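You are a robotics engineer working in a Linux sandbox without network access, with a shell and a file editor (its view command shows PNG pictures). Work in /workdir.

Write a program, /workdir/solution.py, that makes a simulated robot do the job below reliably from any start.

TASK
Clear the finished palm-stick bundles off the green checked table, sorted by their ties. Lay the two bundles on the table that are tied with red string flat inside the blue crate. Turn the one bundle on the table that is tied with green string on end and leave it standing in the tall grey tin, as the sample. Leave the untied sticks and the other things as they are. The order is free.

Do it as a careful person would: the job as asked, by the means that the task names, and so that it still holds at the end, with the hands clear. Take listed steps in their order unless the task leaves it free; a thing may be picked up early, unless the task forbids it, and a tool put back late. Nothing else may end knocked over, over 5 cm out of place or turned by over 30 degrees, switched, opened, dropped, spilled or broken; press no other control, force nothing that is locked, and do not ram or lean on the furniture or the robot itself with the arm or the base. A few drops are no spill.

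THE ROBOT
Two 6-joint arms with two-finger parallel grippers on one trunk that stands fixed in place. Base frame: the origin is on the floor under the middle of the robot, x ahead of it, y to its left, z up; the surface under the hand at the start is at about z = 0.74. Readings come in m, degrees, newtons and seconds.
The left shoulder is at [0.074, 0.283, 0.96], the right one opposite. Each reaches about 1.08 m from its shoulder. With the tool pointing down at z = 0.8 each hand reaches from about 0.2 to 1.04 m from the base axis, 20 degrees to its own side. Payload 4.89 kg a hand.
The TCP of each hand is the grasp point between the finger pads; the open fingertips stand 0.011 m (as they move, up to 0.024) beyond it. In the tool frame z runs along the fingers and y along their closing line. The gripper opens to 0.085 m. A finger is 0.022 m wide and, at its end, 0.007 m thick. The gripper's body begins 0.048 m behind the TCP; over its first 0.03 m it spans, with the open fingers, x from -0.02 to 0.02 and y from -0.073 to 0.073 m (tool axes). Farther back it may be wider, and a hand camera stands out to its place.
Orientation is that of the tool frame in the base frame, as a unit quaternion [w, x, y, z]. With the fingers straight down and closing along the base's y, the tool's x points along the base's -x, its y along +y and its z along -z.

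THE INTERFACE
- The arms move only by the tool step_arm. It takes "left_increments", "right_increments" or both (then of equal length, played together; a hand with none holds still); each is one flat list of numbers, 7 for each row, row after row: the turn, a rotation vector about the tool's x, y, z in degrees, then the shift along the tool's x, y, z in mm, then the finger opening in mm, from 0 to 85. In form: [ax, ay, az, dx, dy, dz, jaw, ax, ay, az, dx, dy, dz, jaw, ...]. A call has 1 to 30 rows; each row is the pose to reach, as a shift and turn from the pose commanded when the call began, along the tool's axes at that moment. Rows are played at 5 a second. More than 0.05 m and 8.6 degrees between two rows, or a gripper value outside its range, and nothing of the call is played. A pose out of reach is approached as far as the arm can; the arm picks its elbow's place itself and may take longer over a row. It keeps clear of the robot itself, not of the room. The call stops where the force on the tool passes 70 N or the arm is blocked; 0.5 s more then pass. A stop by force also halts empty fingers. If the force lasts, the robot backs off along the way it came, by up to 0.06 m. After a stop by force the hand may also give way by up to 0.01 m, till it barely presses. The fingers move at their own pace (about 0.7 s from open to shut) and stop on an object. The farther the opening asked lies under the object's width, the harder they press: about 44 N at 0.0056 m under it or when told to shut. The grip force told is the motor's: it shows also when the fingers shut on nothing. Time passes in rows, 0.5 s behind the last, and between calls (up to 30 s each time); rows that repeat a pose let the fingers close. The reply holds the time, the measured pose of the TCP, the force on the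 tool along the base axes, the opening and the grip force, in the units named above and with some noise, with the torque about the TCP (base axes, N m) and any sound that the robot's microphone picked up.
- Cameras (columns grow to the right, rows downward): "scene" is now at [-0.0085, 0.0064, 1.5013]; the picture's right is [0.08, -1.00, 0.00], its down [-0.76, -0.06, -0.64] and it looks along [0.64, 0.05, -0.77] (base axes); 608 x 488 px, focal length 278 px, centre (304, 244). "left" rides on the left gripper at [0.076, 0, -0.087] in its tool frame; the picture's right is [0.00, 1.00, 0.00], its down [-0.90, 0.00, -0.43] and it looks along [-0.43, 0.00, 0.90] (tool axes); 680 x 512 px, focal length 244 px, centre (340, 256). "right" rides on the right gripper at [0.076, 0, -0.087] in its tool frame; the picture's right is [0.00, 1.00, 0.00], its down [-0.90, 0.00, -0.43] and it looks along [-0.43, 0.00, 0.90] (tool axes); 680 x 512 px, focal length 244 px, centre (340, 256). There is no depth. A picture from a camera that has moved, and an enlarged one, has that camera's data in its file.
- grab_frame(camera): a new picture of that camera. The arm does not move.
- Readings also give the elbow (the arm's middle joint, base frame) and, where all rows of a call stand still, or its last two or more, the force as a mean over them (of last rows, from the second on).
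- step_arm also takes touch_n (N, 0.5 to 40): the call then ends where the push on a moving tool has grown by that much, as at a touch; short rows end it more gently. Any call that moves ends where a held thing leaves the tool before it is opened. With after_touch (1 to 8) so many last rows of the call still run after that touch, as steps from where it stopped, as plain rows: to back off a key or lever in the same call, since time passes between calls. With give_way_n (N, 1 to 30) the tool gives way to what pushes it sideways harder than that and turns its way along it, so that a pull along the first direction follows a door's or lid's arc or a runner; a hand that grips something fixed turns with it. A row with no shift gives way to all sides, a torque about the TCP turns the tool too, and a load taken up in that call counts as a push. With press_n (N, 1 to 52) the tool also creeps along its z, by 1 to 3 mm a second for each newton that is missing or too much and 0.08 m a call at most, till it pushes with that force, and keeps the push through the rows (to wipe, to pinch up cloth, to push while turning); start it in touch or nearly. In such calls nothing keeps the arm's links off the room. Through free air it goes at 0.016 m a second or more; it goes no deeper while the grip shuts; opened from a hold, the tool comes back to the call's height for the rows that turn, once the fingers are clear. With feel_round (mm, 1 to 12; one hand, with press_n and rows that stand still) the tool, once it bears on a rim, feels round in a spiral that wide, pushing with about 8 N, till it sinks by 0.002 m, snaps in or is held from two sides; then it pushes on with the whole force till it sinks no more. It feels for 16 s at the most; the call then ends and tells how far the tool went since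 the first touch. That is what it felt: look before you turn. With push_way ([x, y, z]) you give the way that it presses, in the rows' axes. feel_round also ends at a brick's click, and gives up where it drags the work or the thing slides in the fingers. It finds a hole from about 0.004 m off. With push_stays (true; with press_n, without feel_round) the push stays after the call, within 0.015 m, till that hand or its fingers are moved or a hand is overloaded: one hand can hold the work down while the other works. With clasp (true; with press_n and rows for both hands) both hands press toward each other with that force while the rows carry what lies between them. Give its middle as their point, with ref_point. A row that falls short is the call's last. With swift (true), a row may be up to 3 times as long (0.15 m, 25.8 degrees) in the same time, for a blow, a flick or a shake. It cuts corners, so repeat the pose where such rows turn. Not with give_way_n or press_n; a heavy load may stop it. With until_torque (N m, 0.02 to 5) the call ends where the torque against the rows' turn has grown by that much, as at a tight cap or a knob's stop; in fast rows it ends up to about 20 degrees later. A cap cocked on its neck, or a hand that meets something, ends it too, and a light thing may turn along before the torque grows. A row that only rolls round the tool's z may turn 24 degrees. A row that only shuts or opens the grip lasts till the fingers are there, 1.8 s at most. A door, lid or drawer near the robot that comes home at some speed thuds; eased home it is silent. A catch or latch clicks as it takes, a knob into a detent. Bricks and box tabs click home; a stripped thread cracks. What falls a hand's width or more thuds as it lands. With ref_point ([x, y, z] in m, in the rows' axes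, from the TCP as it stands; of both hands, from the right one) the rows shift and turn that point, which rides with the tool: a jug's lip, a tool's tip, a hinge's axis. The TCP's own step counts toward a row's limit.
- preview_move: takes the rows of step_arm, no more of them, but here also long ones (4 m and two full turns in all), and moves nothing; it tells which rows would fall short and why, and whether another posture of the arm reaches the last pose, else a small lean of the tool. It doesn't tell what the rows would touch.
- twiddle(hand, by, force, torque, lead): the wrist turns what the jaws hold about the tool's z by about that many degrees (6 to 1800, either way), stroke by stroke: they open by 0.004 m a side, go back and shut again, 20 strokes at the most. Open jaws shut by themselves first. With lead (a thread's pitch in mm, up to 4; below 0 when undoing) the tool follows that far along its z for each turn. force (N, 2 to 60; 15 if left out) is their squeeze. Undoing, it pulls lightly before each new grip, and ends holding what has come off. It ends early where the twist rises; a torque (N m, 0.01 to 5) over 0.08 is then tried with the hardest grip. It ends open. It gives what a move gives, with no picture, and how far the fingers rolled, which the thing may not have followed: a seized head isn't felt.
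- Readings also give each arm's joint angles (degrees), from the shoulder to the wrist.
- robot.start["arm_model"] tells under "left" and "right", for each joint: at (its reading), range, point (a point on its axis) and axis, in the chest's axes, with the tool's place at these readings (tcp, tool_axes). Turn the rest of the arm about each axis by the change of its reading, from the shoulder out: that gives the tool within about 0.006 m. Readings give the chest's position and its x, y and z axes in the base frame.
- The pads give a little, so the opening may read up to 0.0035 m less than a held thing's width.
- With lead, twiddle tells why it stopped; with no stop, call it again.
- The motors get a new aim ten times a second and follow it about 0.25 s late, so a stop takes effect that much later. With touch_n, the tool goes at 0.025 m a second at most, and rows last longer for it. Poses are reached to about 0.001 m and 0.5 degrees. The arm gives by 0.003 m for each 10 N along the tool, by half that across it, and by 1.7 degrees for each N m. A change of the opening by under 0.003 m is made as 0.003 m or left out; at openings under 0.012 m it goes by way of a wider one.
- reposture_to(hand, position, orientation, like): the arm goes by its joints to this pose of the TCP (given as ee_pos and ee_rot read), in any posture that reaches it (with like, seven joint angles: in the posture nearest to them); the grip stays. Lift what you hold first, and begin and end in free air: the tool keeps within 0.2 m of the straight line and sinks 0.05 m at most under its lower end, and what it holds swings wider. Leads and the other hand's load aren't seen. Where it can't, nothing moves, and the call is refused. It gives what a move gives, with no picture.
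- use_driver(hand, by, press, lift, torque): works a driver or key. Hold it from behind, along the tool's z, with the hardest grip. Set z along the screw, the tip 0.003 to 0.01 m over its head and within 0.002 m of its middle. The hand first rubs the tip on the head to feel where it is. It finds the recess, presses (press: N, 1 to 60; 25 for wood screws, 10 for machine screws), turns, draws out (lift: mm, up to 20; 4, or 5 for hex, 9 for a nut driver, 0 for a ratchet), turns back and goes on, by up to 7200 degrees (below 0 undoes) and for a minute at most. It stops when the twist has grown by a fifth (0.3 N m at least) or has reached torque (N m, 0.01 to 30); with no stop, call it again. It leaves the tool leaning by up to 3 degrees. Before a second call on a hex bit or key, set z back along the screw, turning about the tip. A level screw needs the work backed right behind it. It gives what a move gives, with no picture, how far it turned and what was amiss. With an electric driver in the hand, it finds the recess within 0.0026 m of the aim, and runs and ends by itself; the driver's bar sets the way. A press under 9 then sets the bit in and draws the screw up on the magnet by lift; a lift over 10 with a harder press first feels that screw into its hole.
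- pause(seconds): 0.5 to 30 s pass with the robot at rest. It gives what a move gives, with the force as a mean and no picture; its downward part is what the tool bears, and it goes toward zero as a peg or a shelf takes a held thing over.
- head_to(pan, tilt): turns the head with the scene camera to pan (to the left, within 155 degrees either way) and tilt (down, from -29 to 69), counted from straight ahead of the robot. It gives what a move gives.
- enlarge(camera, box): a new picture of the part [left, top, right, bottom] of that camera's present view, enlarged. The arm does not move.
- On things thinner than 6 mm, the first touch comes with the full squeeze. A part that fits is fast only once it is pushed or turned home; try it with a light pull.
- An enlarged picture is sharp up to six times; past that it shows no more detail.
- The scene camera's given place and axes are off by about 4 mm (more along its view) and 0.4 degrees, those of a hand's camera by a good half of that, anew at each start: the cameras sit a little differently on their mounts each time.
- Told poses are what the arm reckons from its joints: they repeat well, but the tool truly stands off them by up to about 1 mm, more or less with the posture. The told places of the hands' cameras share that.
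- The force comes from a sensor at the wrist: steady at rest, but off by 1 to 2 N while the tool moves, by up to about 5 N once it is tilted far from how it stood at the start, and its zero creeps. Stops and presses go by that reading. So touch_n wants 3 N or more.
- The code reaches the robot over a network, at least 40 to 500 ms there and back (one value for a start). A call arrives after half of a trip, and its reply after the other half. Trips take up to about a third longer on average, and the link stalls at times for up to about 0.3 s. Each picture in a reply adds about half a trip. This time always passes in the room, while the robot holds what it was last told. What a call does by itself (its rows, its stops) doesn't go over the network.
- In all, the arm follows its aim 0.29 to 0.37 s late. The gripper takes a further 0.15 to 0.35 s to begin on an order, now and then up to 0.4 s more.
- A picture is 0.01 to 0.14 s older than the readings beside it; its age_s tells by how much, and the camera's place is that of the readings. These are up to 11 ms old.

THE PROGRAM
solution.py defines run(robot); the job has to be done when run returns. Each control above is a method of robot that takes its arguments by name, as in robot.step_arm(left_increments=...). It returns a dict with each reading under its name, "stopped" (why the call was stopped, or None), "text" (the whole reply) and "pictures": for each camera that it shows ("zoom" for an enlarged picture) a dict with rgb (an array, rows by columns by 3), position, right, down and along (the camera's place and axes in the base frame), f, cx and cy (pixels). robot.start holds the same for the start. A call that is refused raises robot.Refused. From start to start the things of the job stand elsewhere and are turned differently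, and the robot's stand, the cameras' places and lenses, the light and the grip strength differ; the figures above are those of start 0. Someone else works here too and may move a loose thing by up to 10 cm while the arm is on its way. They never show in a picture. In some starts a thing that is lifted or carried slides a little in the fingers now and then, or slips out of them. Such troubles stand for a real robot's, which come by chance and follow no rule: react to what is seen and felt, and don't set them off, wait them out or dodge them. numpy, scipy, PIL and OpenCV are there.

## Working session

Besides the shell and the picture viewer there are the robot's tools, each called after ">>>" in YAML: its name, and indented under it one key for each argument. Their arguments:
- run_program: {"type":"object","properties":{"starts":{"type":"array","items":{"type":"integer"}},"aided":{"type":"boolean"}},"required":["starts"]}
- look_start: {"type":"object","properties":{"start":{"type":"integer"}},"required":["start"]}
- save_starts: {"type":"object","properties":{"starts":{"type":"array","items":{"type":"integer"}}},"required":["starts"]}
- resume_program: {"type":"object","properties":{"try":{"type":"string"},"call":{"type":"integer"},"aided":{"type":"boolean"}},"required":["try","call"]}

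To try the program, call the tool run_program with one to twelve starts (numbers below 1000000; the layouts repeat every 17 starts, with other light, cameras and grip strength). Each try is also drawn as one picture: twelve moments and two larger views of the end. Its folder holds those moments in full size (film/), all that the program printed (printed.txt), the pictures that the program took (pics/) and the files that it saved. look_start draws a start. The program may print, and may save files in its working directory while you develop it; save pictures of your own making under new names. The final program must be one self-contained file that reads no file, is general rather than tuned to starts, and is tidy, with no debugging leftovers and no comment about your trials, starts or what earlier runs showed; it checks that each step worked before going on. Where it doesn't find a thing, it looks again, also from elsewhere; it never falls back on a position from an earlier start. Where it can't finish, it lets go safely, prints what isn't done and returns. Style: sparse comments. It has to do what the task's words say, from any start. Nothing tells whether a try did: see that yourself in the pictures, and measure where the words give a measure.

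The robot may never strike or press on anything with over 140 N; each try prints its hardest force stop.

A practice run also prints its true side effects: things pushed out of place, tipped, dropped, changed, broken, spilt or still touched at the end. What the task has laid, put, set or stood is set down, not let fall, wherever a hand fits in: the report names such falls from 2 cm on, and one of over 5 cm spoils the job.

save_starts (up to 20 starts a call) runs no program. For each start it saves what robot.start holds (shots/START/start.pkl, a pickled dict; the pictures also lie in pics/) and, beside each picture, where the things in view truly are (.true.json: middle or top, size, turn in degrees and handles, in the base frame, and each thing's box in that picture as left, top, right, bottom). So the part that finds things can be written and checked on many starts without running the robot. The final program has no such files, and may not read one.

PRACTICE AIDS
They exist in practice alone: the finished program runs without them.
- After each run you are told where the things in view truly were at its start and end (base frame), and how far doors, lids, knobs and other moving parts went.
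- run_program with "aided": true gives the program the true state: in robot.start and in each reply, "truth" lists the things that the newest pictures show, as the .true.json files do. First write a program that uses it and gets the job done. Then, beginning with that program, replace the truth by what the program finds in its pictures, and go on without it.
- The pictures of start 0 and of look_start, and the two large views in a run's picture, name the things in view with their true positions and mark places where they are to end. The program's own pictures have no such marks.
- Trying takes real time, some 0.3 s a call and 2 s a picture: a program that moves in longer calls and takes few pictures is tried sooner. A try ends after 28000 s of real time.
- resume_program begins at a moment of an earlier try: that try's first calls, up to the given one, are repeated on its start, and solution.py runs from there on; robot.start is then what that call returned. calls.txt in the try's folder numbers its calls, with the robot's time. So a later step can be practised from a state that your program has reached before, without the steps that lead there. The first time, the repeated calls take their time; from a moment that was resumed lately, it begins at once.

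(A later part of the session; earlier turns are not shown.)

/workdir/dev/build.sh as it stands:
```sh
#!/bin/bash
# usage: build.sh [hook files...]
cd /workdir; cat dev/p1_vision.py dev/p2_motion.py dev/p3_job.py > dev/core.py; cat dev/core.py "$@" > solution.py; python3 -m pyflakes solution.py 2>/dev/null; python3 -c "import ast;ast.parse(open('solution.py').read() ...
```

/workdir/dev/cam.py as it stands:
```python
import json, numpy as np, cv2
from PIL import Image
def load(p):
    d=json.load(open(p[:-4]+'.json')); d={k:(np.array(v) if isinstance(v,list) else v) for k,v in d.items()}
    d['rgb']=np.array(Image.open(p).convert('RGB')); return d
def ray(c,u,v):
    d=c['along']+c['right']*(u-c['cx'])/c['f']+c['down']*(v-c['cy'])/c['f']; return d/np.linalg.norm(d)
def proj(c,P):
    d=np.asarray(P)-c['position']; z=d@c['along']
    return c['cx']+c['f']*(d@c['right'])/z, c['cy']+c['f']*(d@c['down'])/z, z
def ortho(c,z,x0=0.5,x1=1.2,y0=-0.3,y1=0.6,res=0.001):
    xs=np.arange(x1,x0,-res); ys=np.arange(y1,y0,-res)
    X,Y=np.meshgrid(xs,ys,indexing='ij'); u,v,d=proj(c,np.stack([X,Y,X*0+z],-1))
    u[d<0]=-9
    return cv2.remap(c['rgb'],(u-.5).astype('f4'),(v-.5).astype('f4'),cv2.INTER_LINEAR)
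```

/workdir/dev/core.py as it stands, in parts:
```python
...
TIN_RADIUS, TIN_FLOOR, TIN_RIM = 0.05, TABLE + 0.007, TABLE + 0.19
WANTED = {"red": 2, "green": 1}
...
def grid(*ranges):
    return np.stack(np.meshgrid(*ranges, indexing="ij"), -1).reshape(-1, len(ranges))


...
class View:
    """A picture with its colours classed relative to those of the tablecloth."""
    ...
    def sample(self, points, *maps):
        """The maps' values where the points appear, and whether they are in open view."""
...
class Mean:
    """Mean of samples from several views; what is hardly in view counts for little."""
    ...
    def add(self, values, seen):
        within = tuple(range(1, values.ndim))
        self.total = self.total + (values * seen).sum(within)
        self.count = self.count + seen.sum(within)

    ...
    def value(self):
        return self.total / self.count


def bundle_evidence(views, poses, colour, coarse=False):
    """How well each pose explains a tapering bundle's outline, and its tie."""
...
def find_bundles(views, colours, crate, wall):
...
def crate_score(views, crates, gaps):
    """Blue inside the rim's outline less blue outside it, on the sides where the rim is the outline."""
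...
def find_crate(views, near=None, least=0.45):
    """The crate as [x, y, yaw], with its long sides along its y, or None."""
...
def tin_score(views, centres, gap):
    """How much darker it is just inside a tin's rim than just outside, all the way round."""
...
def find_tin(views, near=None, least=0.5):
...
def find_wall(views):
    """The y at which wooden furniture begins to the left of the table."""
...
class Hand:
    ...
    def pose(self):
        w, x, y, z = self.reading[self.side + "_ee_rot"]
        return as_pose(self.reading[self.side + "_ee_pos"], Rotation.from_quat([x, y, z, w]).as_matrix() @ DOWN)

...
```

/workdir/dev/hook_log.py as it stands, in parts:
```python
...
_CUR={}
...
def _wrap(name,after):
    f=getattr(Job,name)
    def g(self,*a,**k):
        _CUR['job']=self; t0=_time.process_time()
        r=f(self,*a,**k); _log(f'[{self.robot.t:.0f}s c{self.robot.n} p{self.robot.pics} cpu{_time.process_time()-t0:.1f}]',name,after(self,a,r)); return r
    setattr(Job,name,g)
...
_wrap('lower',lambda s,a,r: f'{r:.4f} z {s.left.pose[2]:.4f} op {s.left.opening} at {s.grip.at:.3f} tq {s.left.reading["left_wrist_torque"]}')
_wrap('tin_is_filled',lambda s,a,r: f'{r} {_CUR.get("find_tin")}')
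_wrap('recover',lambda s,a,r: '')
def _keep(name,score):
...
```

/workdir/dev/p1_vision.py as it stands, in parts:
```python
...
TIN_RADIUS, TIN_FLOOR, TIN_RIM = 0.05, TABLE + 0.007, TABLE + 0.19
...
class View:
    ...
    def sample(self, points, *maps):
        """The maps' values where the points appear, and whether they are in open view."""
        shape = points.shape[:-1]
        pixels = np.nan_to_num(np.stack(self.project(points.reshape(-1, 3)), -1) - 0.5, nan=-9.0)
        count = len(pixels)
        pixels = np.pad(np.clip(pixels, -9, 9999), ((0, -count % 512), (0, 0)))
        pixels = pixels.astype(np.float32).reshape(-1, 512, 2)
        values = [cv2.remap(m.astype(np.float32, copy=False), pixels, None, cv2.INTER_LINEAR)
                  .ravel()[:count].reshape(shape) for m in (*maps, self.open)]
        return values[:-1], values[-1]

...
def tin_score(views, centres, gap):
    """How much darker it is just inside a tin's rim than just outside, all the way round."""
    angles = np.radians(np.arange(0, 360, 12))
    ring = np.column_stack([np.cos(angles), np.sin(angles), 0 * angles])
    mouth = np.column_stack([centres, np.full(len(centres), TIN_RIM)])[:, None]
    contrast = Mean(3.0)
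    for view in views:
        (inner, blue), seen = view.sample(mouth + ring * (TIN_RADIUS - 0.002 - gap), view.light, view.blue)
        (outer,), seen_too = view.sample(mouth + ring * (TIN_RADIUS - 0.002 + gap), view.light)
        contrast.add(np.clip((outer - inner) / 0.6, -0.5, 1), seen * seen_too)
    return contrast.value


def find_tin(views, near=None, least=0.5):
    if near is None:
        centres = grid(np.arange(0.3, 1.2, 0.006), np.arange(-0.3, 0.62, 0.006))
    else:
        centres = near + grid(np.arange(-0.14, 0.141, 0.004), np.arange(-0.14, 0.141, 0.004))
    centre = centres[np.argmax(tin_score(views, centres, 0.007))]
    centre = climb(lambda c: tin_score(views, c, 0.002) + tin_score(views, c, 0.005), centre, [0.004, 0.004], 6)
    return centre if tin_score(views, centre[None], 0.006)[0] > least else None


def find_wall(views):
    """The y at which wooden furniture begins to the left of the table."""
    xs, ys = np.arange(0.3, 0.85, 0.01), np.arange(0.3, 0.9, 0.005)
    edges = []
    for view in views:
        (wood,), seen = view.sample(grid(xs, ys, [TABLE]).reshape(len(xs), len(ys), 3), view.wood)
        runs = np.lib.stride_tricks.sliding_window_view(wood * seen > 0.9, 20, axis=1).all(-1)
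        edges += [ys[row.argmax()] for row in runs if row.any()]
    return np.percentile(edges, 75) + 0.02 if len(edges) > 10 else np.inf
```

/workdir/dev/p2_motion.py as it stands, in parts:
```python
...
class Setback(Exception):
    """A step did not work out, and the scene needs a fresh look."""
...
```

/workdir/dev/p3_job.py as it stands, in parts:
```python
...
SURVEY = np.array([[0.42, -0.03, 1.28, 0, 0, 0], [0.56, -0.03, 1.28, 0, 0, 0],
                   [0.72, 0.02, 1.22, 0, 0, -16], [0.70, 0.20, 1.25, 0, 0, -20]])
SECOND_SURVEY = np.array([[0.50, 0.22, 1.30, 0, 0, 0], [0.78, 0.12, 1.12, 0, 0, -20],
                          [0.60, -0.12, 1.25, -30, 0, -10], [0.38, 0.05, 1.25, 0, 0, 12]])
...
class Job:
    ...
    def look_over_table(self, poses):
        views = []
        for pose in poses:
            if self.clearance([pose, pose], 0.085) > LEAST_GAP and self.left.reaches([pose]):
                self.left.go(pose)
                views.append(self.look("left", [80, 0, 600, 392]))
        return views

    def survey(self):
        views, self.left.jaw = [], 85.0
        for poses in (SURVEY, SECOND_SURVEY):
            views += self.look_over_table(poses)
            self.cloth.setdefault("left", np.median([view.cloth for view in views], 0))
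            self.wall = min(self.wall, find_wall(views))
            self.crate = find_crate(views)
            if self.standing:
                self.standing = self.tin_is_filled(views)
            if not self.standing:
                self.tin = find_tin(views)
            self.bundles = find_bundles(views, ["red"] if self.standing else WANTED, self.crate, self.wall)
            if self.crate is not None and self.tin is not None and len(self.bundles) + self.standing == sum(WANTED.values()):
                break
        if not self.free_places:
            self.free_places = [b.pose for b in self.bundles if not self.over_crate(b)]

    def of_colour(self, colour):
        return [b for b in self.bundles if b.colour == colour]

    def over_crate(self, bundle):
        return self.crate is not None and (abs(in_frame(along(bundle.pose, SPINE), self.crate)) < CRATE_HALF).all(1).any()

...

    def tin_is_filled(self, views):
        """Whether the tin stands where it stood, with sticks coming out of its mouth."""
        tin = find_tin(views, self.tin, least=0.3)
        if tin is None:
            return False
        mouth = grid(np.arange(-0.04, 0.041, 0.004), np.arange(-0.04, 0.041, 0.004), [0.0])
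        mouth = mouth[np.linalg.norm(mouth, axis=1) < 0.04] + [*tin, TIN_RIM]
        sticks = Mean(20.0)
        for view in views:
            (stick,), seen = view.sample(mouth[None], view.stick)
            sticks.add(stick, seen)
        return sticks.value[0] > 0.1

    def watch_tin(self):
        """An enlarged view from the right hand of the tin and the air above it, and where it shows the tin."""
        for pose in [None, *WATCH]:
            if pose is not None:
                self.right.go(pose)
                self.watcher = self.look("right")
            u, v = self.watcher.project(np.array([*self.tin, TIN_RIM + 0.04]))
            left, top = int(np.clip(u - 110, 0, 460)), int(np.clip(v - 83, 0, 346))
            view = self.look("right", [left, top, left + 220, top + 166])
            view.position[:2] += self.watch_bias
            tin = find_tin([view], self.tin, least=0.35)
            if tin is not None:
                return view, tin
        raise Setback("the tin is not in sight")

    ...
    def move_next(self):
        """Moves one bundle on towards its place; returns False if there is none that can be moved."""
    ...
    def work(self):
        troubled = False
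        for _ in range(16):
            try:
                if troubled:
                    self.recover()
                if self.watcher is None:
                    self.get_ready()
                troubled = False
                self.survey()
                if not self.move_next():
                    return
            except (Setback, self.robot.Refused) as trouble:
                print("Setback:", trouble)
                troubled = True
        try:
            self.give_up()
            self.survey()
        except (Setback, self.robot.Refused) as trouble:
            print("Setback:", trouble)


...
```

View /tmp/m.png

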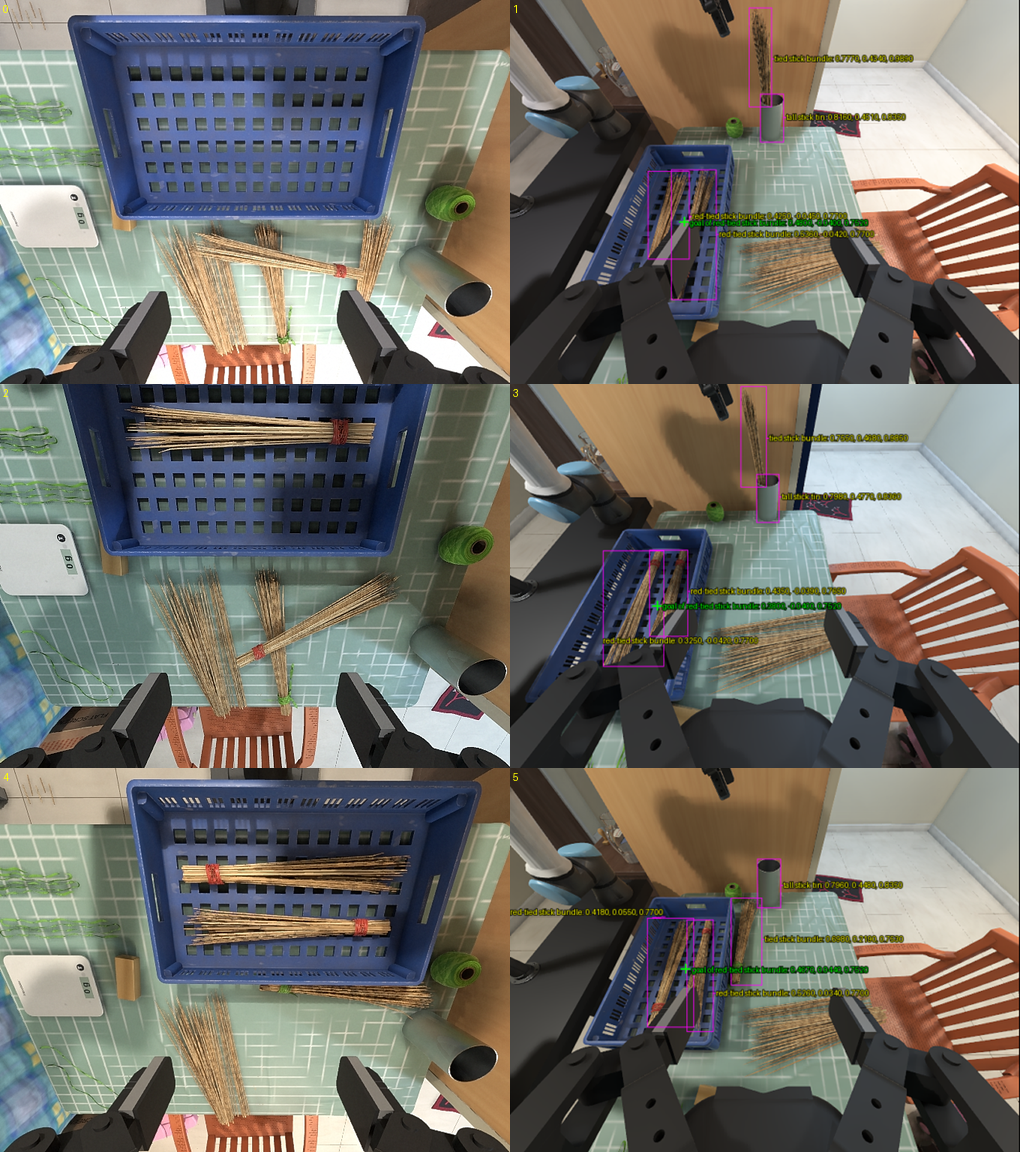

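```bash
cd /workdir
cat > dev/margins.py <<'E'
import sys,glob,json,numpy as np; sys.path.insert(0,'/workdir/dev')
from core import *
from cam import load
from multiprocessing import Pool
def fill(views,tin):
    mouth = grid(np.arange(-0.04, 0.041, 0.004), np.arange(-0.04, 0.041, 0.004), [0.0])
    mouth = mouth[np.linalg.norm(mouth, axis=1) < 0.04] + [*tin, TIN_RIM]
    m = Mean(20.0)
    for view in views:
        (stick,), seen = view.sample(mouth[None], view.stick); m.add(stick, seen)
    return m.value[0]
def one(d):
    Z=[z for z in sorted(glob.glob(d+'/pics/*zoom.png')) if json.load(open(z[:-3]+'json'))['f']<500]
    cl=np.median([View(load(z)).cloth for z in Z[:4]],0); out=d[5:]
    for G in (Z[:4],Z[-4:]):
        V=[View(load(z),True,cl) for z in G]
        tin=find_tin(V,least=0); c=grid(np.arange(0.3, 1.2, 0.006), np.arange(-0.3, 0.62, 0.006)); c=c[np.linalg.norm(c-tin,axis=1)>0.04]
        cr=find_crate(V,least=0)
        out+=f' | tin {tin_score(V,tin[None],.006)[0]:.2f}/{tin_score(V,c,.006).max():.2f} fill {fill(V,tin):.2f} cr {crate_score(V,cr[None],[.005,.008])[0]:.2f}'
        for b in find_bundles(V,WANTED,cr,find_wall(V)):
            o,t=bundle_evidence(V,b.pose[None],b.colour); out+=f' {b.colour[0]}{o[0]:.2f},{t[0]:.2f}'
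    return out
if __name__=='__main__':
    with Pool(4) as p:
        for r in p.map(one,[d for a in sys.argv[1:] for d in sorted(glob.glob(f'runs/{a}_*'))]): print(r)
E
nproc; OMP_NUM_THREADS=1 python3 dev/margins.py 012 013
```

```text
2multiprocessing.pool.RemoteTraceback: 
"""
Traceback (most recent call last):
  File "/workdir/dev/margins.py", line 20, in one
    for b in find_bundles(V,WANTED,cr,find_wall(V)):
             ~~~~~~~~~~~~^^^^^^^^^^^^^^^^^^^^^^^^^^
  File "/workdir/dev/core.py", line 253, in find_bundles
    for guess in bundle_guesses(view, colour):
                 ~~~~~~~~~~~~~~^^^^^^^^^^^^^^
  File "/workdir/dev/core.py", line 206, in bundle_guesses
    (stick,), seen = view.sample(spots[:, None, None] - heading[:, None] * np.arange(0.04, 0.3, 0.05)[:, None], view.stick)
                     ~~~~~~~~~~~^^^^^^^^^^^^^^^^^^^^^^^^^^^^^^^^^^^^^^^^^^^^^^^^^^^^^^^^^^^^^^^^^^^^^^^^^^^^^^^^^^^^^^^^^^^
  File "/workdir/dev/core.py", line 126, in sample
    values = [cv2.remap(m.astype(np.float32, copy=False), pixels, None, cv2.INTER_LINEAR)
              ~~~~~~~~~^^^^^^^^^^^^^^^^^^^^^^^^^^^^^^^^^^^^^^^^^^^^^^^^^^^^^^^^^^^^^^^^^^
cv2.error: OpenCV(4.12.0) /io/opencv/modules/imgproc/src/imgwarp.cpp:1703: error: (-215:Assertion failed) !_map1.empty() in function 'remap'

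"""

The above exception was the direct cause of the following exception:

Traceback (most recent call last):
  File "/workdir/dev/margins.py", line 25, in <module>
    for r in p.map(one,[d for a in sys.argv[1:] for d in sorted(glob.glob(f'runs/{a}_*'))]): print(r)
             ~~~~~^^^^^^^^^^^^^^^^^^^^^^^^^^^^^^^^^^^^^^^^^^^^^^^^^^^^^^^^^^^^^^^^^^^^^^^^^
cv2.error: OpenCV(4.12.0) /io/opencv/modules/imgproc/src/imgwarp.cpp:1703: error: (-215:Assertion failed) !_map1.empty() in function 'remap'
```

```bash
cd /workdir && sed -i 's/((0, -count % 512), (0, 0))/((0, 512 - count % 512), (0, 0))/' dev/p1_vision.py && dev/build.sh dev/hook_log.py && sed -i 's/Pool(4)/Pool(2)/' dev/margins.py && OMP_NUM_THREADS=1 python3 dev/margins.py 012 013
```

```text
012_start101 | tin 0.94/0.42 fill 0.00 cr 0.91 r0.87,0.92 r0.64,0.86 g0.77,0.87 | tin 0.94/0.43 fill 0.00 cr 0.91 r0.80,0.92 r0.69,0.79 g0.78,0.85
012_start102 | tin 0.94/0.46 fill 0.00 cr 0.72 r0.72,0.90 r0.65,0.83 g0.71,0.86 | tin 0.80/0.49 fill 0.94 cr 0.73 r0.73,0.91 r0.64,0.88
012_start103 | tin 0.95/0.45 fill 0.00 cr 0.92 r0.84,0.93 r0.66,0.91 g0.78,0.90 | tin 0.84/0.51 fill 0.90 cr 0.92 r0.82,0.91 r0.63,0.87
012_start104 | tin 0.93/0.44 fill 0.00 cr 0.89 r0.84,0.93 r0.69,0.93 g0.79,0.93 | tin 0.82/0.43 fill 0.88 cr 0.89 r0.81,0.90 r0.74,0.83
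012_start105 | tin 0.94/0.50 fill 0.00 cr 0.91 r0.86,0.92 r0.65,0.90 g0.76,0.90 | tin 0.73/0.53 fill 0.87 cr 0.92 r0.83,0.91 r0.68,0.87
012_start106 | tin 0.93/0.46 fill 0.00 cr 0.92 r0.86,0.93 r0.69,0.81 g0.79,0.79 | tin 0.83/0.46 fill 0.75 cr 0.92 r0.86,0.92 r0.72,0.85 g0.40,0.67
012_start107 | tin 0.94/0.49 fill 0.00 cr 0.92 r0.85,0.91 r0.66,0.90 g0.77,0.91 | tin 0.76/0.44 fill 0.76 cr 0.92 r0.83,0.90 r0.60,0.86
012_start108 | tin 0.94/0.49 fill 0.00 cr 0.89 r0.82,0.92 r0.65,0.86 g0.76,0.89 | tin 0.82/0.57 fill 0.88 cr 0.88 r0.77,0.92 r0.66,0.86
013_start211 | tin 0.92/0.48 fill 0.00 cr 0.94 r0.85,0.94 r0.63,0.89 g0.78,0.84 | tin 0.79/0.53 fill 0.94 cr 0.94 r0.82,0.90 r0.74,0.87
013_start212 | tin 0.93/0.53 fill 0.00 cr 0.89 r0.80,0.92 r0.69,0.89 g0.73,0.90 | tin 0.70/0.53 fill 0.94 cr 0.90 r0.82,0.90 r0.69,0.90 g0.47,0.73
013_start213 | tin 0.94/0.46 fill 0.00 cr 0.90 r0.84,0.92 r0.68,0.93 g0.77,0.91 | tin 0.85/0.46 fill 0.90 cr 0.91 r0.83,0.93 r0.71,0.88
013_start214 | tin 0.95/0.45 fill 0.00 cr 0.91 r0.84,0.91 r0.65,0.88 g0.77,0.92 | tin 0.77/0.45 fill 0.89 cr 0.91 r0.79,0.90 r0.65,0.88
013_start215 | tin 0.91/0.48 fill 0.00 cr 0.90 r0.82,0.93 r0.64,0.88 g0.74,0.94 | tin 0.72/0.49 fill 0.94 cr 0.90 r0.79,0.85 r0.69,0.90 g0.43,0.72
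013_start216 | tin 0.94/0.40 fill 0.00 cr 0.93 r0.79,0.92 r0.68,0.89 g0.73,0.89 | tin 0.78/0.50 fill 0.92 cr 0.94 r0.81,0.91 r0.56,0.91 g0.50,0.39
013_start217 | tin 0.94/0.46 fill 0.02 cr 0.94 r0.84,0.91 r0.63,0.87 g0.76,0.89 | tin 0.86/0.45 fill 0.95 cr 0.94 r0.76,0.88 r0.69,0.84
013_start218 | tin 0.94/0.45 fill 0.00 cr 0.90 r0.83,0.92 r0.63,0.93 g0.75,0.92 | tin 0.77/0.49 fill 0.88 cr 0.92 r0.77,0.92 r0.64,0.85 g0.51,0.47
013_start219 | tin 0.95/0.46 fill 0.00 cr 0.91 r0.83,0.92 r0.64,0.92 g0.76,0.93 | tin 0.86/0.47 fill 0.93 cr 0.91 r0.83,0.92 r0.67,0.89
013_start220 | tin 0.94/0.44 fill 0.00 cr 0.91 r0.83,0.93 r0.65,0.91 g0.76,0.93 | tin 0.80/0.44 fill 0.90 cr 0.91 r0.78,0.89 r0.50,0.87
```

```bash
cd /workdir && python3 - <<'E'
s=open('dev/p1_vision.py').read()
s=s.replace("(inner, blue), seen = view.sample(mouth + ring * (TIN_RADIUS - 0.002 - gap), view.light, view.blue)","(inner,), seen = view.sample(mouth + ring * (TIN_RADIUS - 0.002 - gap), view.light)")
s=s.replace("def find_tin(views, near=None, least=0.5):","def find_tin(views, near=None, least=0.55):")
s=s.replace('''def find_wall(views):''','''def tin_is_filled(views, tin):
    mouth = grid(np.arange(-0.04, 0.041, 0.004), np.arange(-0.04, 0.041, 0.004), [0.0])
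    mouth = mouth[np.linalg.norm(mouth, axis=1) < 0.04] + [*tin, TIN_RIM]
    sticks = Mean(20.0)
    for view in views:
        (stick,), seen = view.sample(mouth[None], view.stick)
        sticks.add(stick, seen)
    return sticks.value[0] > 0.35


def find_wall(views):''')
open('dev/p1_vision.py','w').write(s)
s=open('dev/p3_job.py').read()
old=s[s.index("    def tin_is_filled"):s.index("    def watch_tin")]
s=s.replace(old,"")
old=s[s.index("    def survey"):s.index("    def of_colour")]
new='''    def survey(self):
        views, self.left.jaw = [], 85.0
        for poses in (SURVEY, SECOND_SURVEY):
            views += self.look_over_table(poses)
            if not views:
                raise Setback("the hand cannot get to a place to look from")
            self.cloth.setdefault("left", np.median([view.cloth for view in views], 0))
            self.wall = min(self.wall, find_wall(views))
            self.crate, self.tin = find_crate(views), find_tin(views)
            self.standing = self.tin is not None and tin_is_filled(views, self.tin)
            self.bundles = find_bundles(views, ["red"] if self.standing else WANTED, self.crate, self.wall)
            all_seen = len(self.bundles) + self.standing == sum(WANTED.values())
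            if all_seen and self.crate is not None and self.tin is not None:
                break
        if not self.free_places:
            self.free_places = [b.pose for b in self.bundles if not self.over_crate(b)]

'''
s=s.replace(old,new)
s=s.replace('''                troubled = False
                self.survey()
                if not self.move_next():
                    return
            except''','''                troubled = False
                self.survey()
                if not self.move_next():
                    return
            except''')
open('dev/p3_job.py','w').write(s)
s=open('dev/hook_log.py').read()
s=s.replace("""_wrap('tin_is_filled',lambda s,a,r: f'{r} {_CUR.get("find_tin")}')\n""","")
open('dev/hook_log.py','w').write(s)
E
dev/build.sh dev/hook_log.py; cat dev/p3_job.py
```

```text
# ---------------------------------------------------------------- the job

SURVEY = np.array([[0.42, -0.03, 1.28, 0, 0, 0], [0.56, -0.03, 1.28, 0, 0, 0],
                   [0.72, 0.02, 1.22, 0, 0, -16], [0.70, 0.20, 1.25, 0, 0, -20]])
SECOND_SURVEY = np.array([[0.50, 0.22, 1.30, 0, 0, 0], [0.78, 0.12, 1.12, 0, 0, -20],
                          [0.60, -0.12, 1.25, -30, 0, -10], [0.38, 0.05, 1.25, 0, 0, 12]])
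WATCH = np.array([[0.64, -0.30, 1.25, -90, 0, 58], [0.86, -0.26, 1.22, -90, 0, 58], [0.78, -0.28, 1.27, -90, 0, 58]])
TURNING_PLACE = (0.74, 0.17)
CARRY_HEIGHT = CRATE_RIM + 0.06
OVER_TIN = TIN_RIM + 0.06
UPENDING = [np.array([*TURNING_PLACE, CARRY_HEIGHT + 0.04, -50, 0, 10]), upright(TURNING_PLACE, OVER_TIN, -152)]
CLEAR = np.array([0.55, 0.08, 1.25, -50, 0, 10])
SLOT, HOVER = 0.055, 0.07
LEAST_GAP, AMPLE_GAP = 0.004, 0.02
SPINE = np.linspace(0.02, 0.445, 12)


class Job:
    def __init__(self, robot):
        self.robot = robot
        self.left, self.right = Hand(robot, "left"), Hand(robot, "right")
        self.arm = Arm(robot.start["arm_model"]["left"], np.array(robot.start["chest position"]))
        self.cloth = {}
        self.crate = self.tin = self.grip = self.held = self.watcher = None
        self.wall = np.inf
        self.bundles, self.free_places, self.laid = [], [], []
        self.watch_bias = np.zeros(2)
        self.standing = self.width_was_off = False

    # ---- looking

    def look(self, camera, box=None):
        if box is None:
            picture = self.robot.grab_frame(camera=camera)["pictures"][camera]
        else:
            picture = self.robot.enlarge(camera=camera, box=box)["pictures"]["zoom"]
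        return View(picture, camera != "scene", self.cloth.get(camera))

    def look_over_table(self, poses):
        views = []
        for pose in poses:
            if self.clearance([pose, pose], 0.085) > LEAST_GAP and self.left.reaches([pose]):
                self.left.go(pose)
                views.append(self.look("left", [80, 0, 600, 392]))
        return views

    def survey(self):
        views, self.left.jaw = [], 85.0
        for poses in (SURVEY, SECOND_SURVEY):
            views += self.look_over_table(poses)
            if not views:
                raise Setback("the hand cannot get to a place to look from")
            self.cloth.setdefault("left", np.median([view.cloth for view in views], 0))
            self.wall = min(self.wall, find_wall(views))
            self.crate, self.tin = find_crate(views), find_tin(views)
            self.standing = self.tin is not None and tin_is_filled(views, self.tin)
            self.bundles = find_bundles(views, ["red"] if self.standing else WANTED, self.crate, self.wall)
            all_seen = len(self.bundles) + self.standing == sum(WANTED.values())
            if all_seen and self.crate is not None and self.tin is not None:
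                break
        if not self.free_places:
            self.free_places = [b.pose for b in self.bundles if not self.over_crate(b)]

    def of_colour(self, colour):
        return [b for b in self.bundles if b.colour == colour]

    def over_crate(self, bundle):
        return self.crate is not None and (abs(in_frame(along(bundle.pose, SPINE), self.crate)) < CRATE_HALF).all(1).any()

    def flat_in_crate(self, bundle):
        ends = along(bundle.pose, [0.02, LENGTH - 0.02])
        return (self.crate is not None and (abs(in_frame(ends, self.crate)) < CRATE_HALF - CRATE_WALL).all()
                and ends[:, 2].max() < CRATE_FLOOR + HALF_THICK + 0.028)

    def was_laid(self, bundle):
        return self.flat_in_crate(bundle) and any(
            np.linalg.norm(bundle.pose[:2] - self.crate[:2] - offset) < 0.04 for offset in self.laid)

    def watch_tin(self):
        """An enlarged view from the right hand of the tin and the air above it, and where it shows the tin."""
        for pose in [None, *WATCH]:
            if pose is not None:
                self.right.go(pose)
                self.watcher = self.look("right")
            u, v = self.watcher.project(np.array([*self.tin, TIN_RIM + 0.04]))
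            left, top = int(np.clip(u - 110, 0, 460)), int(np.clip(v - 83, 0, 346))
            view = self.look("right", [left, top, left + 220, top + 166])
            view.position[:2] += self.watch_bias
            tin = find_tin([view], self.tin, least=0.35)
            if tin is not None:
                return view, tin
        raise Setback("the tin is not in sight")

    def tin_has_moved(self, tin):
        moved = np.linalg.norm(tin - self.tin) > 0.012
        if moved:
            self.tin = tin
        return moved

    def match_cameras(self):
        """Makes the right camera agree with the survey on where the tin is."""
        _, tin = self.watch_tin()
        if np.linalg.norm(self.tin - tin + self.watch_bias) < 0.025:
            self.watch_bias += self.tin - tin

    def crate_has_moved(self, views):
        crate = find_crate(views, self.crate, least=0.3)
        if crate is None:
            raise Setback("the crate is not in sight")
        moved = np.linalg.norm((crate - self.crate)[:2]) > 0.015 or abs(crate[2] - self.crate[2]) > 3
        if moved:
            self.crate = crate
        return moved

    def regard_grip(self, view):
        """Updates the grip by where the view shows the held bundle's tie."""
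        turns = grid(np.arange(-5, 5.1, 0.5), [0.0], np.arange(-20, 20.1, 0.5))
        grips = [replace(self.grip, turn=self.grip.turn @ turn) for turn in axes(np.hstack([0 * turns, turns]))]
        ties = along(np.array([grip.bundle(self.left.pose) for grip in grips]), TIE_AT)[:, 0]
        misses = view.tie_misses(ties, self.held.colour)
        if misses is not None:
            self.grip = grips[np.argmin((misses / 0.005) ** 2 + np.sum((turns / [2, 1, 4]) ** 2, 1))]

    # ---- planning

    def room(self, points, with_tin=True):
        """Distance of points from the furniture, the crate's walls and the tin."""
        gaps = self.wall - points[..., 1]
        if self.crate is not None:
            beyond = abs(in_frame(points, self.crate)) - CRATE_HALF + CRATE_WALL / 2
            from_wall = abs(outside(beyond[..., 0], beyond[..., 1])) - CRATE_WALL / 2
            gaps = np.minimum(gaps, outside(from_wall, points[..., 2] - CRATE_RIM))
        if self.tin is not None and with_tin:
            radius, top = (0.11, TIN_FLOOR + LENGTH) if self.standing else (TIN_RADIUS, TIN_RIM)
            from_tin = np.linalg.norm(points[..., :2] - self.tin, axis=-1) - radius
            gaps = np.minimum(gaps, outside(from_tin, points[..., 2] - top))
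        return gaps

    def clearance(self, keys, jaw, grip=None, neighbours=()):
        """The least gap between the arm, with what it holds, and the things around it."""
        path = between(keys)
        centres, radii, easy = self.arm.spheres(path, jaw)
        if not easy[easy.argmax():].all():
            return -1.0
        gaps = [self.room(centres) - radii, (centres[..., 2] - radii - TABLE)[:, :-4]]
        for other in neighbours:
            apart = np.linalg.norm(centres[:, -8:, None] - along(other.pose, SPINE), axis=-1)
            gaps.append(apart - radii[-8:, None] - half_width(SPINE))
        if grip is not None:
            spine = grip.spine(path, SPINE)
            on_end = spine[:, -1, 2] - spine[:, 0, 2] > 0.4
            gaps += [self.room(spine[chosen], with_tin) - half_width(SPINE)
                     for chosen, with_tin in ((on_end, False), (~on_end, True)) if chosen.any()]
        return min(gap.min() for gap in gaps)

    def laying_routes(self, start, places):
        for place in places:
            above = np.array([*place[:2], CARRY_HEIGHT, *place[3:]])
            yield [above, place]
            yield [np.array([*TURNING_PLACE, CARRY_HEIGHT + 0.05, *start[3:]]),
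                   np.array([*TURNING_PLACE, CARRY_HEIGHT + 0.05, *place[3:]]), above, place]

    def crate_routes(self, start, slots):
        across = np.array([np.cos(np.radians(self.crate[2])), np.sin(np.radians(self.crate[2]))])
        return self.laying_routes(start, [
            np.array([*(self.crate[:2] + slot * across), CRATE_FLOOR + HALF_THICK, self.crate[2] + turn, 0, 0])
            for slot in slots for turn in (-90, 90)])

    def table_routes(self, start, bundle):
        taken = [along(b.pose, SPINE) for b in self.bundles if b is not bundle]
        return self.laying_routes(start, [
            place for place in sorted(self.free_places, key=lambda p: abs(p[1] - TURNING_PLACE[1]))
            if all(np.linalg.norm(along(place, SPINE)[:, None] - other, axis=-1).min() > 0.09 for other in taken)])

    def tin_routes(self, start):
        for yaw in (-135, -127, -143, -151):
            seating = [upright(self.tin, OVER_TIN, yaw), seated(self.tin, yaw)]
            yield seating if start[5] > 60 else UPENDING + seating

    def best_route(self, grip, start, routes, approach=()):
        """The first route of bundle poses with ample room, else the roomiest; and its least gap."""
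        best = (0.0, None)
        for route in routes(start):
            keys = [grip.hand(pose) for pose in [start, *route]]
            gap = self.clearance(keys, grip.opening + 0.02, grip)
            if gap > best[0] and self.left.reaches([*approach, *keys]):
                best = (gap, route)
                if gap >= AMPLE_GAP:
                    break
        return best

    def lifted(self, pose):
        height = max(CARRY_HEIGHT + LENGTH / 2 * abs(np.sin(np.radians(pose[5]))), pose[2] + 0.04)
        return raised(pose, height - pose[2])

    def plan_pick(self, bundle, routes, for_tin=False):
        """A grip and a finger opening from which one of the routes can be run, or None."""
        tilts, flips, place = ((22, 15, 8), (0,), 0.255) if for_tin else ((15, 8, 22, 0, -8, -16, -25), (0, 180), 0.247)
        options = [(0.001 * k + 0.1 * abs(shift) + 0.00002 * flip + 0.3 * (0.085 - jaw), tilt, flip, place + shift, jaw)
                   for (k, tilt), flip, shift, jaw in product(
                       enumerate(tilts), flips, (0, 0.015, -0.015, 0.035) + (() if for_tin else (-0.04, 0.06)), (0.085, 0.068))]
        neighbours = [b for b in self.bundles if b is not bundle]
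        best, best_value, start = None, -1.0, self.lifted(bundle.pose)
        for cost, tilt, flip, at, jaw in sorted(options):
            if best_value >= AMPLE_GAP - cost:
                break
            grip = Grip(at, axes([0, 0, 0, 0, 0, tilt]) @ axes([0, 0, 0, flip, 0, 0]), 2 * half_width(at))
            approach = [grip.hand(start), grip.hand(bundle.pose)]
            gap = self.clearance([*approach, approach[0]], jaw, neighbours=neighbours)
            if gap > LEAST_GAP and gap - cost > best_value:
                gap = min(gap, AMPLE_GAP, self.best_route(grip, start, routes, approach)[0])
                if gap > LEAST_GAP and gap - cost > best_value:
                    best, best_value = (grip, jaw), gap - cost
        return best

    def route(self, routes):
        _, route = self.best_route(self.grip, self.grip.bundle(self.left.pose), routes)
        if route is None:
            raise Setback("there is no clear way to carry the bundle")
        return route

    # ---- handling

    def check_held(self):
        """The bundle tapers, so the opening also tells how far it has slid."""
        if self.left.opening < 0.02:
            raise Setback("the bundle slipped out of the fingers")
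        slide = (self.left.opening - self.grip.opening) / TAPER
        self.grip = replace(self.grip, at=self.grip.at + slide, opening=self.left.opening)

    def carry(self, poses, step=0.045):
        self.left.go(*[self.grip.hand(pose) for pose in poses], step=step)
        self.check_held()

    def lower(self, pose, force, step=0.01):
        """Lowers the bundle until it touches; returns how far above the pose it ended."""
        aim = self.grip.hand(pose)
        self.left.feel(aim, force, step)
        self.check_held()
        return self.left.pose[2] - aim[2]

    def pick(self, bundle, grip, jaw):
        self.left.jaw = jaw * 1000
        self.left.go(grip.hand(self.lifted(bundle.pose)), grip.hand(raised(bundle.pose, HOVER)))
        view = self.look("left")
        seen = fit_in_plan([view], bundle)
        frame = axes(bundle.pose)
        aside = (seen.pose - bundle.pose)[:3] @ frame[:, 1]
        if bundle_evidence([view], seen.pose[None], bundle.colour)[0][0] < 0.35 or abs(aside) > 0.015:
            raise Setback("the bundle is no longer where it was seen")
        pose = np.array([*(bundle.pose[:3] + aside * frame[:, 1]), *seen.pose[3:]])
        self.left.go(grip.hand(raised(pose, HOVER - 0.015)))
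        self.left.feel(grip.hand(pose), 5)
        if self.left.pose[2] - grip.hand(pose)[2] > 0.008:
            raise Setback("the fingers met something on the way down")
        self.left.set_jaw(0)
        tolerance, self.width_was_off = 0.02 if self.width_was_off else 0.003, False
        if abs(self.left.opening - grip.opening) > tolerance:
            self.width_was_off = True
            raise Setback("the fingers did not close on the bundle's middle")
        self.grip, self.held = replace(grip, opening=self.left.opening), bundle
        self.carry([self.lifted(pose)], step=0.03)

    def let_go(self, opening):
        self.left.set_jaw(opening)
        self.grip = self.held = None

    def set_down(self, place):
        """Lowers the bundle to the place and lets go; lifts it again if it touches too early."""
        above = self.lower(raised(place, 0.02), 6) + 0.02
        for force in (4, 12):
            if 0.004 < above < 0.06:
                above = self.lower(raised(place, -0.012), force, 0.004) - 0.012
        if above > 0.015:
            self.carry([self.lifted(place)])
            return False
        self.let_go(self.left.opening + 0.022)
        self.left.go(raised(self.left.pose, self.lifted(place)[2] - place[2]))
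        return True

    def lay_on_table(self):
        bundle = self.held
        route = self.route(lambda start: self.table_routes(start, bundle))
        self.carry(route[:-1])
        if not self.set_down(route[-1]):
            raise Setback("the place on the table is not free")

    def lay_in_crate(self, slots):
        for _ in range(4):
            route = self.route(lambda start: self.crate_routes(start, slots))
            self.carry(route[:-1])
            if self.crate_has_moved([self.look("left"), self.look("scene")]):
                continue
            self.carry(route[-2:-1])
            if self.set_down(route[-1]):
                self.laid.append(route[-1][:2] - self.crate[:2])
                return
        raise Setback("the bundle would not go into the crate")

    def seat_in_tin(self, offset):
        """One try at lowering the upright bundle to the tin's floor; returns whether it got there."""
        self.carry(self.route(self.tin_routes)[:-1])
        view, tin = self.watch_tin()
        self.regard_grip(view)
        if self.tin_has_moved(tin):
            return False
        place, yaw = self.tin + offset, self.route(self.tin_routes)[-1][3]
        self.carry([upright(place, OVER_TIN, yaw)])
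        if self.lower(upright(place, TIN_RIM - 0.04, yaw), 4) < 0.01 and not self.tin_has_moved(self.watch_tin()[1]):
            self.lower(upright(place, TIN_FLOOR + 0.05, yaw), 6)
            self.lower(raised(seated(place, yaw), 0.025), 6)
            if self.lower(raised(seated(place, yaw), -0.025), 4, 0.004) < 0.045:
                return True
            self.carry([upright(place, TIN_FLOOR + 0.07, yaw)], step=0.02)
        self.carry([upright(place, OVER_TIN, yaw)])
        return False

    def stand_in_tin(self):
        if not any(self.seat_in_tin(offset) for offset in ((0, 0), (0, 0), (0, 0.018), (0, -0.018), (0, 0))):
            raise Setback("the bundle would not go into the tin")
        self.let_go(0.085)
        self.standing = True
        self.withdraw()

    def withdraw(self):
        """Takes the open hand out of the way: back along the fingers if it lies level, else up."""
        pose = self.left.pose
        if pose[5] > 54:
            back = np.r_[axes(pose)[:, 2], 0, 0, 0]
            self.left.follow([pose + 0.07 * back], step=0.025)
            self.left.go(np.array([*(pose + 0.17 * back)[:3], -135, 0, 50]), CLEAR)
        elif pose[2] < CARRY_HEIGHT:
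            self.left.go(raised(pose, CARRY_HEIGHT - pose[2]))

    def recover(self):
        """Gets the hand empty and clear after a setback."""
        self.left.wait(1.0)
        if self.grip is not None and self.left.opening > 0.02:
            pose = self.grip.bundle(self.left.pose)
            if pose[5] > 60:
                self.carry([raised(pose, max(OVER_TIN + LENGTH / 2 - pose[2], 0)), *UPENDING[::-1]])
            elif pose[2] < CARRY_HEIGHT:
                self.carry([self.lifted(pose)])
            self.lay_on_table()
        elif self.left.jaw == 0:
            self.let_go(0.075)
        self.withdraw()

    def give_up(self):
        """Lowers whatever is still held until it rests on something, and lets go."""
        if self.grip is not None:
            pose = self.left.pose
            self.left.feel(raised(pose, TABLE + HALF_THICK - pose[2]), 4)
            self.let_go(0.085)
        self.withdraw()

    # ---- the order of work

    def free_slots(self, bundle):
        others = [in_frame(along(b.pose, SPINE), self.crate) for b in self.bundles if b is not bundle and self.over_crate(b)]
        return [slot for slot in np.array([-1, 1, -1.35, 1.35]) * SLOT
                if all(abs(other[:, 0] - slot).min() > 0.08 for other in others)]

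    def move_next(self):
        """Moves one bundle on towards its place; returns False if there is none that can be moved."""
        reds = [b for b in self.of_colour("red") if self.crate is not None and not self.was_laid(b)]
        for bundle in sorted(reds, key=lambda b: (not self.over_crate(b), -round(b.pose[2], 2), b.pose[1])):
            slots = self.free_slots(bundle)
            plan = self.plan_pick(bundle, lambda start: self.crate_routes(start, slots))
            if plan:
                self.pick(bundle, *plan)
                self.lay_in_crate(slots)
                return True
        for bundle in self.of_colour("green") if self.tin is not None else []:
            plan = self.plan_pick(bundle, self.tin_routes, for_tin=True)
            if plan:
                self.match_cameras()
                self.pick(bundle, *plan)
                self.stand_in_tin()
                return True
            plan = self.plan_pick(bundle, lambda start: self.table_routes(start, bundle))
            if plan:
                self.pick(bundle, *plan)
                self.lay_on_table()
                return True
        return False

    def undone(self):
        missing = WANTED["red"] - sum(self.flat_in_crate(b) for b in self.of_colour("red"))
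        return ([f"{missing} red-tied bundle(s) not flat in the crate"] if missing else []) + (
            [] if self.standing else ["the green-tied bundle not standing in the tin"])

    def get_ready(self):
        self.robot.head_to(pan=0, tilt=55)
        self.right.go(WATCH[-1])
        self.watcher = self.look("right")
        self.cloth["right"] = self.watcher.cloth

    def work(self):
        troubled = False
        for _ in range(16):
            try:
                if troubled:
                    self.recover()
                if self.watcher is None:
                    self.get_ready()
                troubled = False
                self.survey()
                if not self.move_next():
                    return
            except (Setback, self.robot.Refused) as trouble:
                print("Setback:", trouble)
                troubled = True
        try:
            self.give_up()
            self.survey()
        except (Setback, self.robot.Refused) as trouble:
            print("Setback:", trouble)


def run(robot):
    job = Job(robot)
    job.work()
    undone = job.undone()
    print("Not done: " + "; ".join(undone) if undone else "Done: red ties in the crate, green tie in the tin.")
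```

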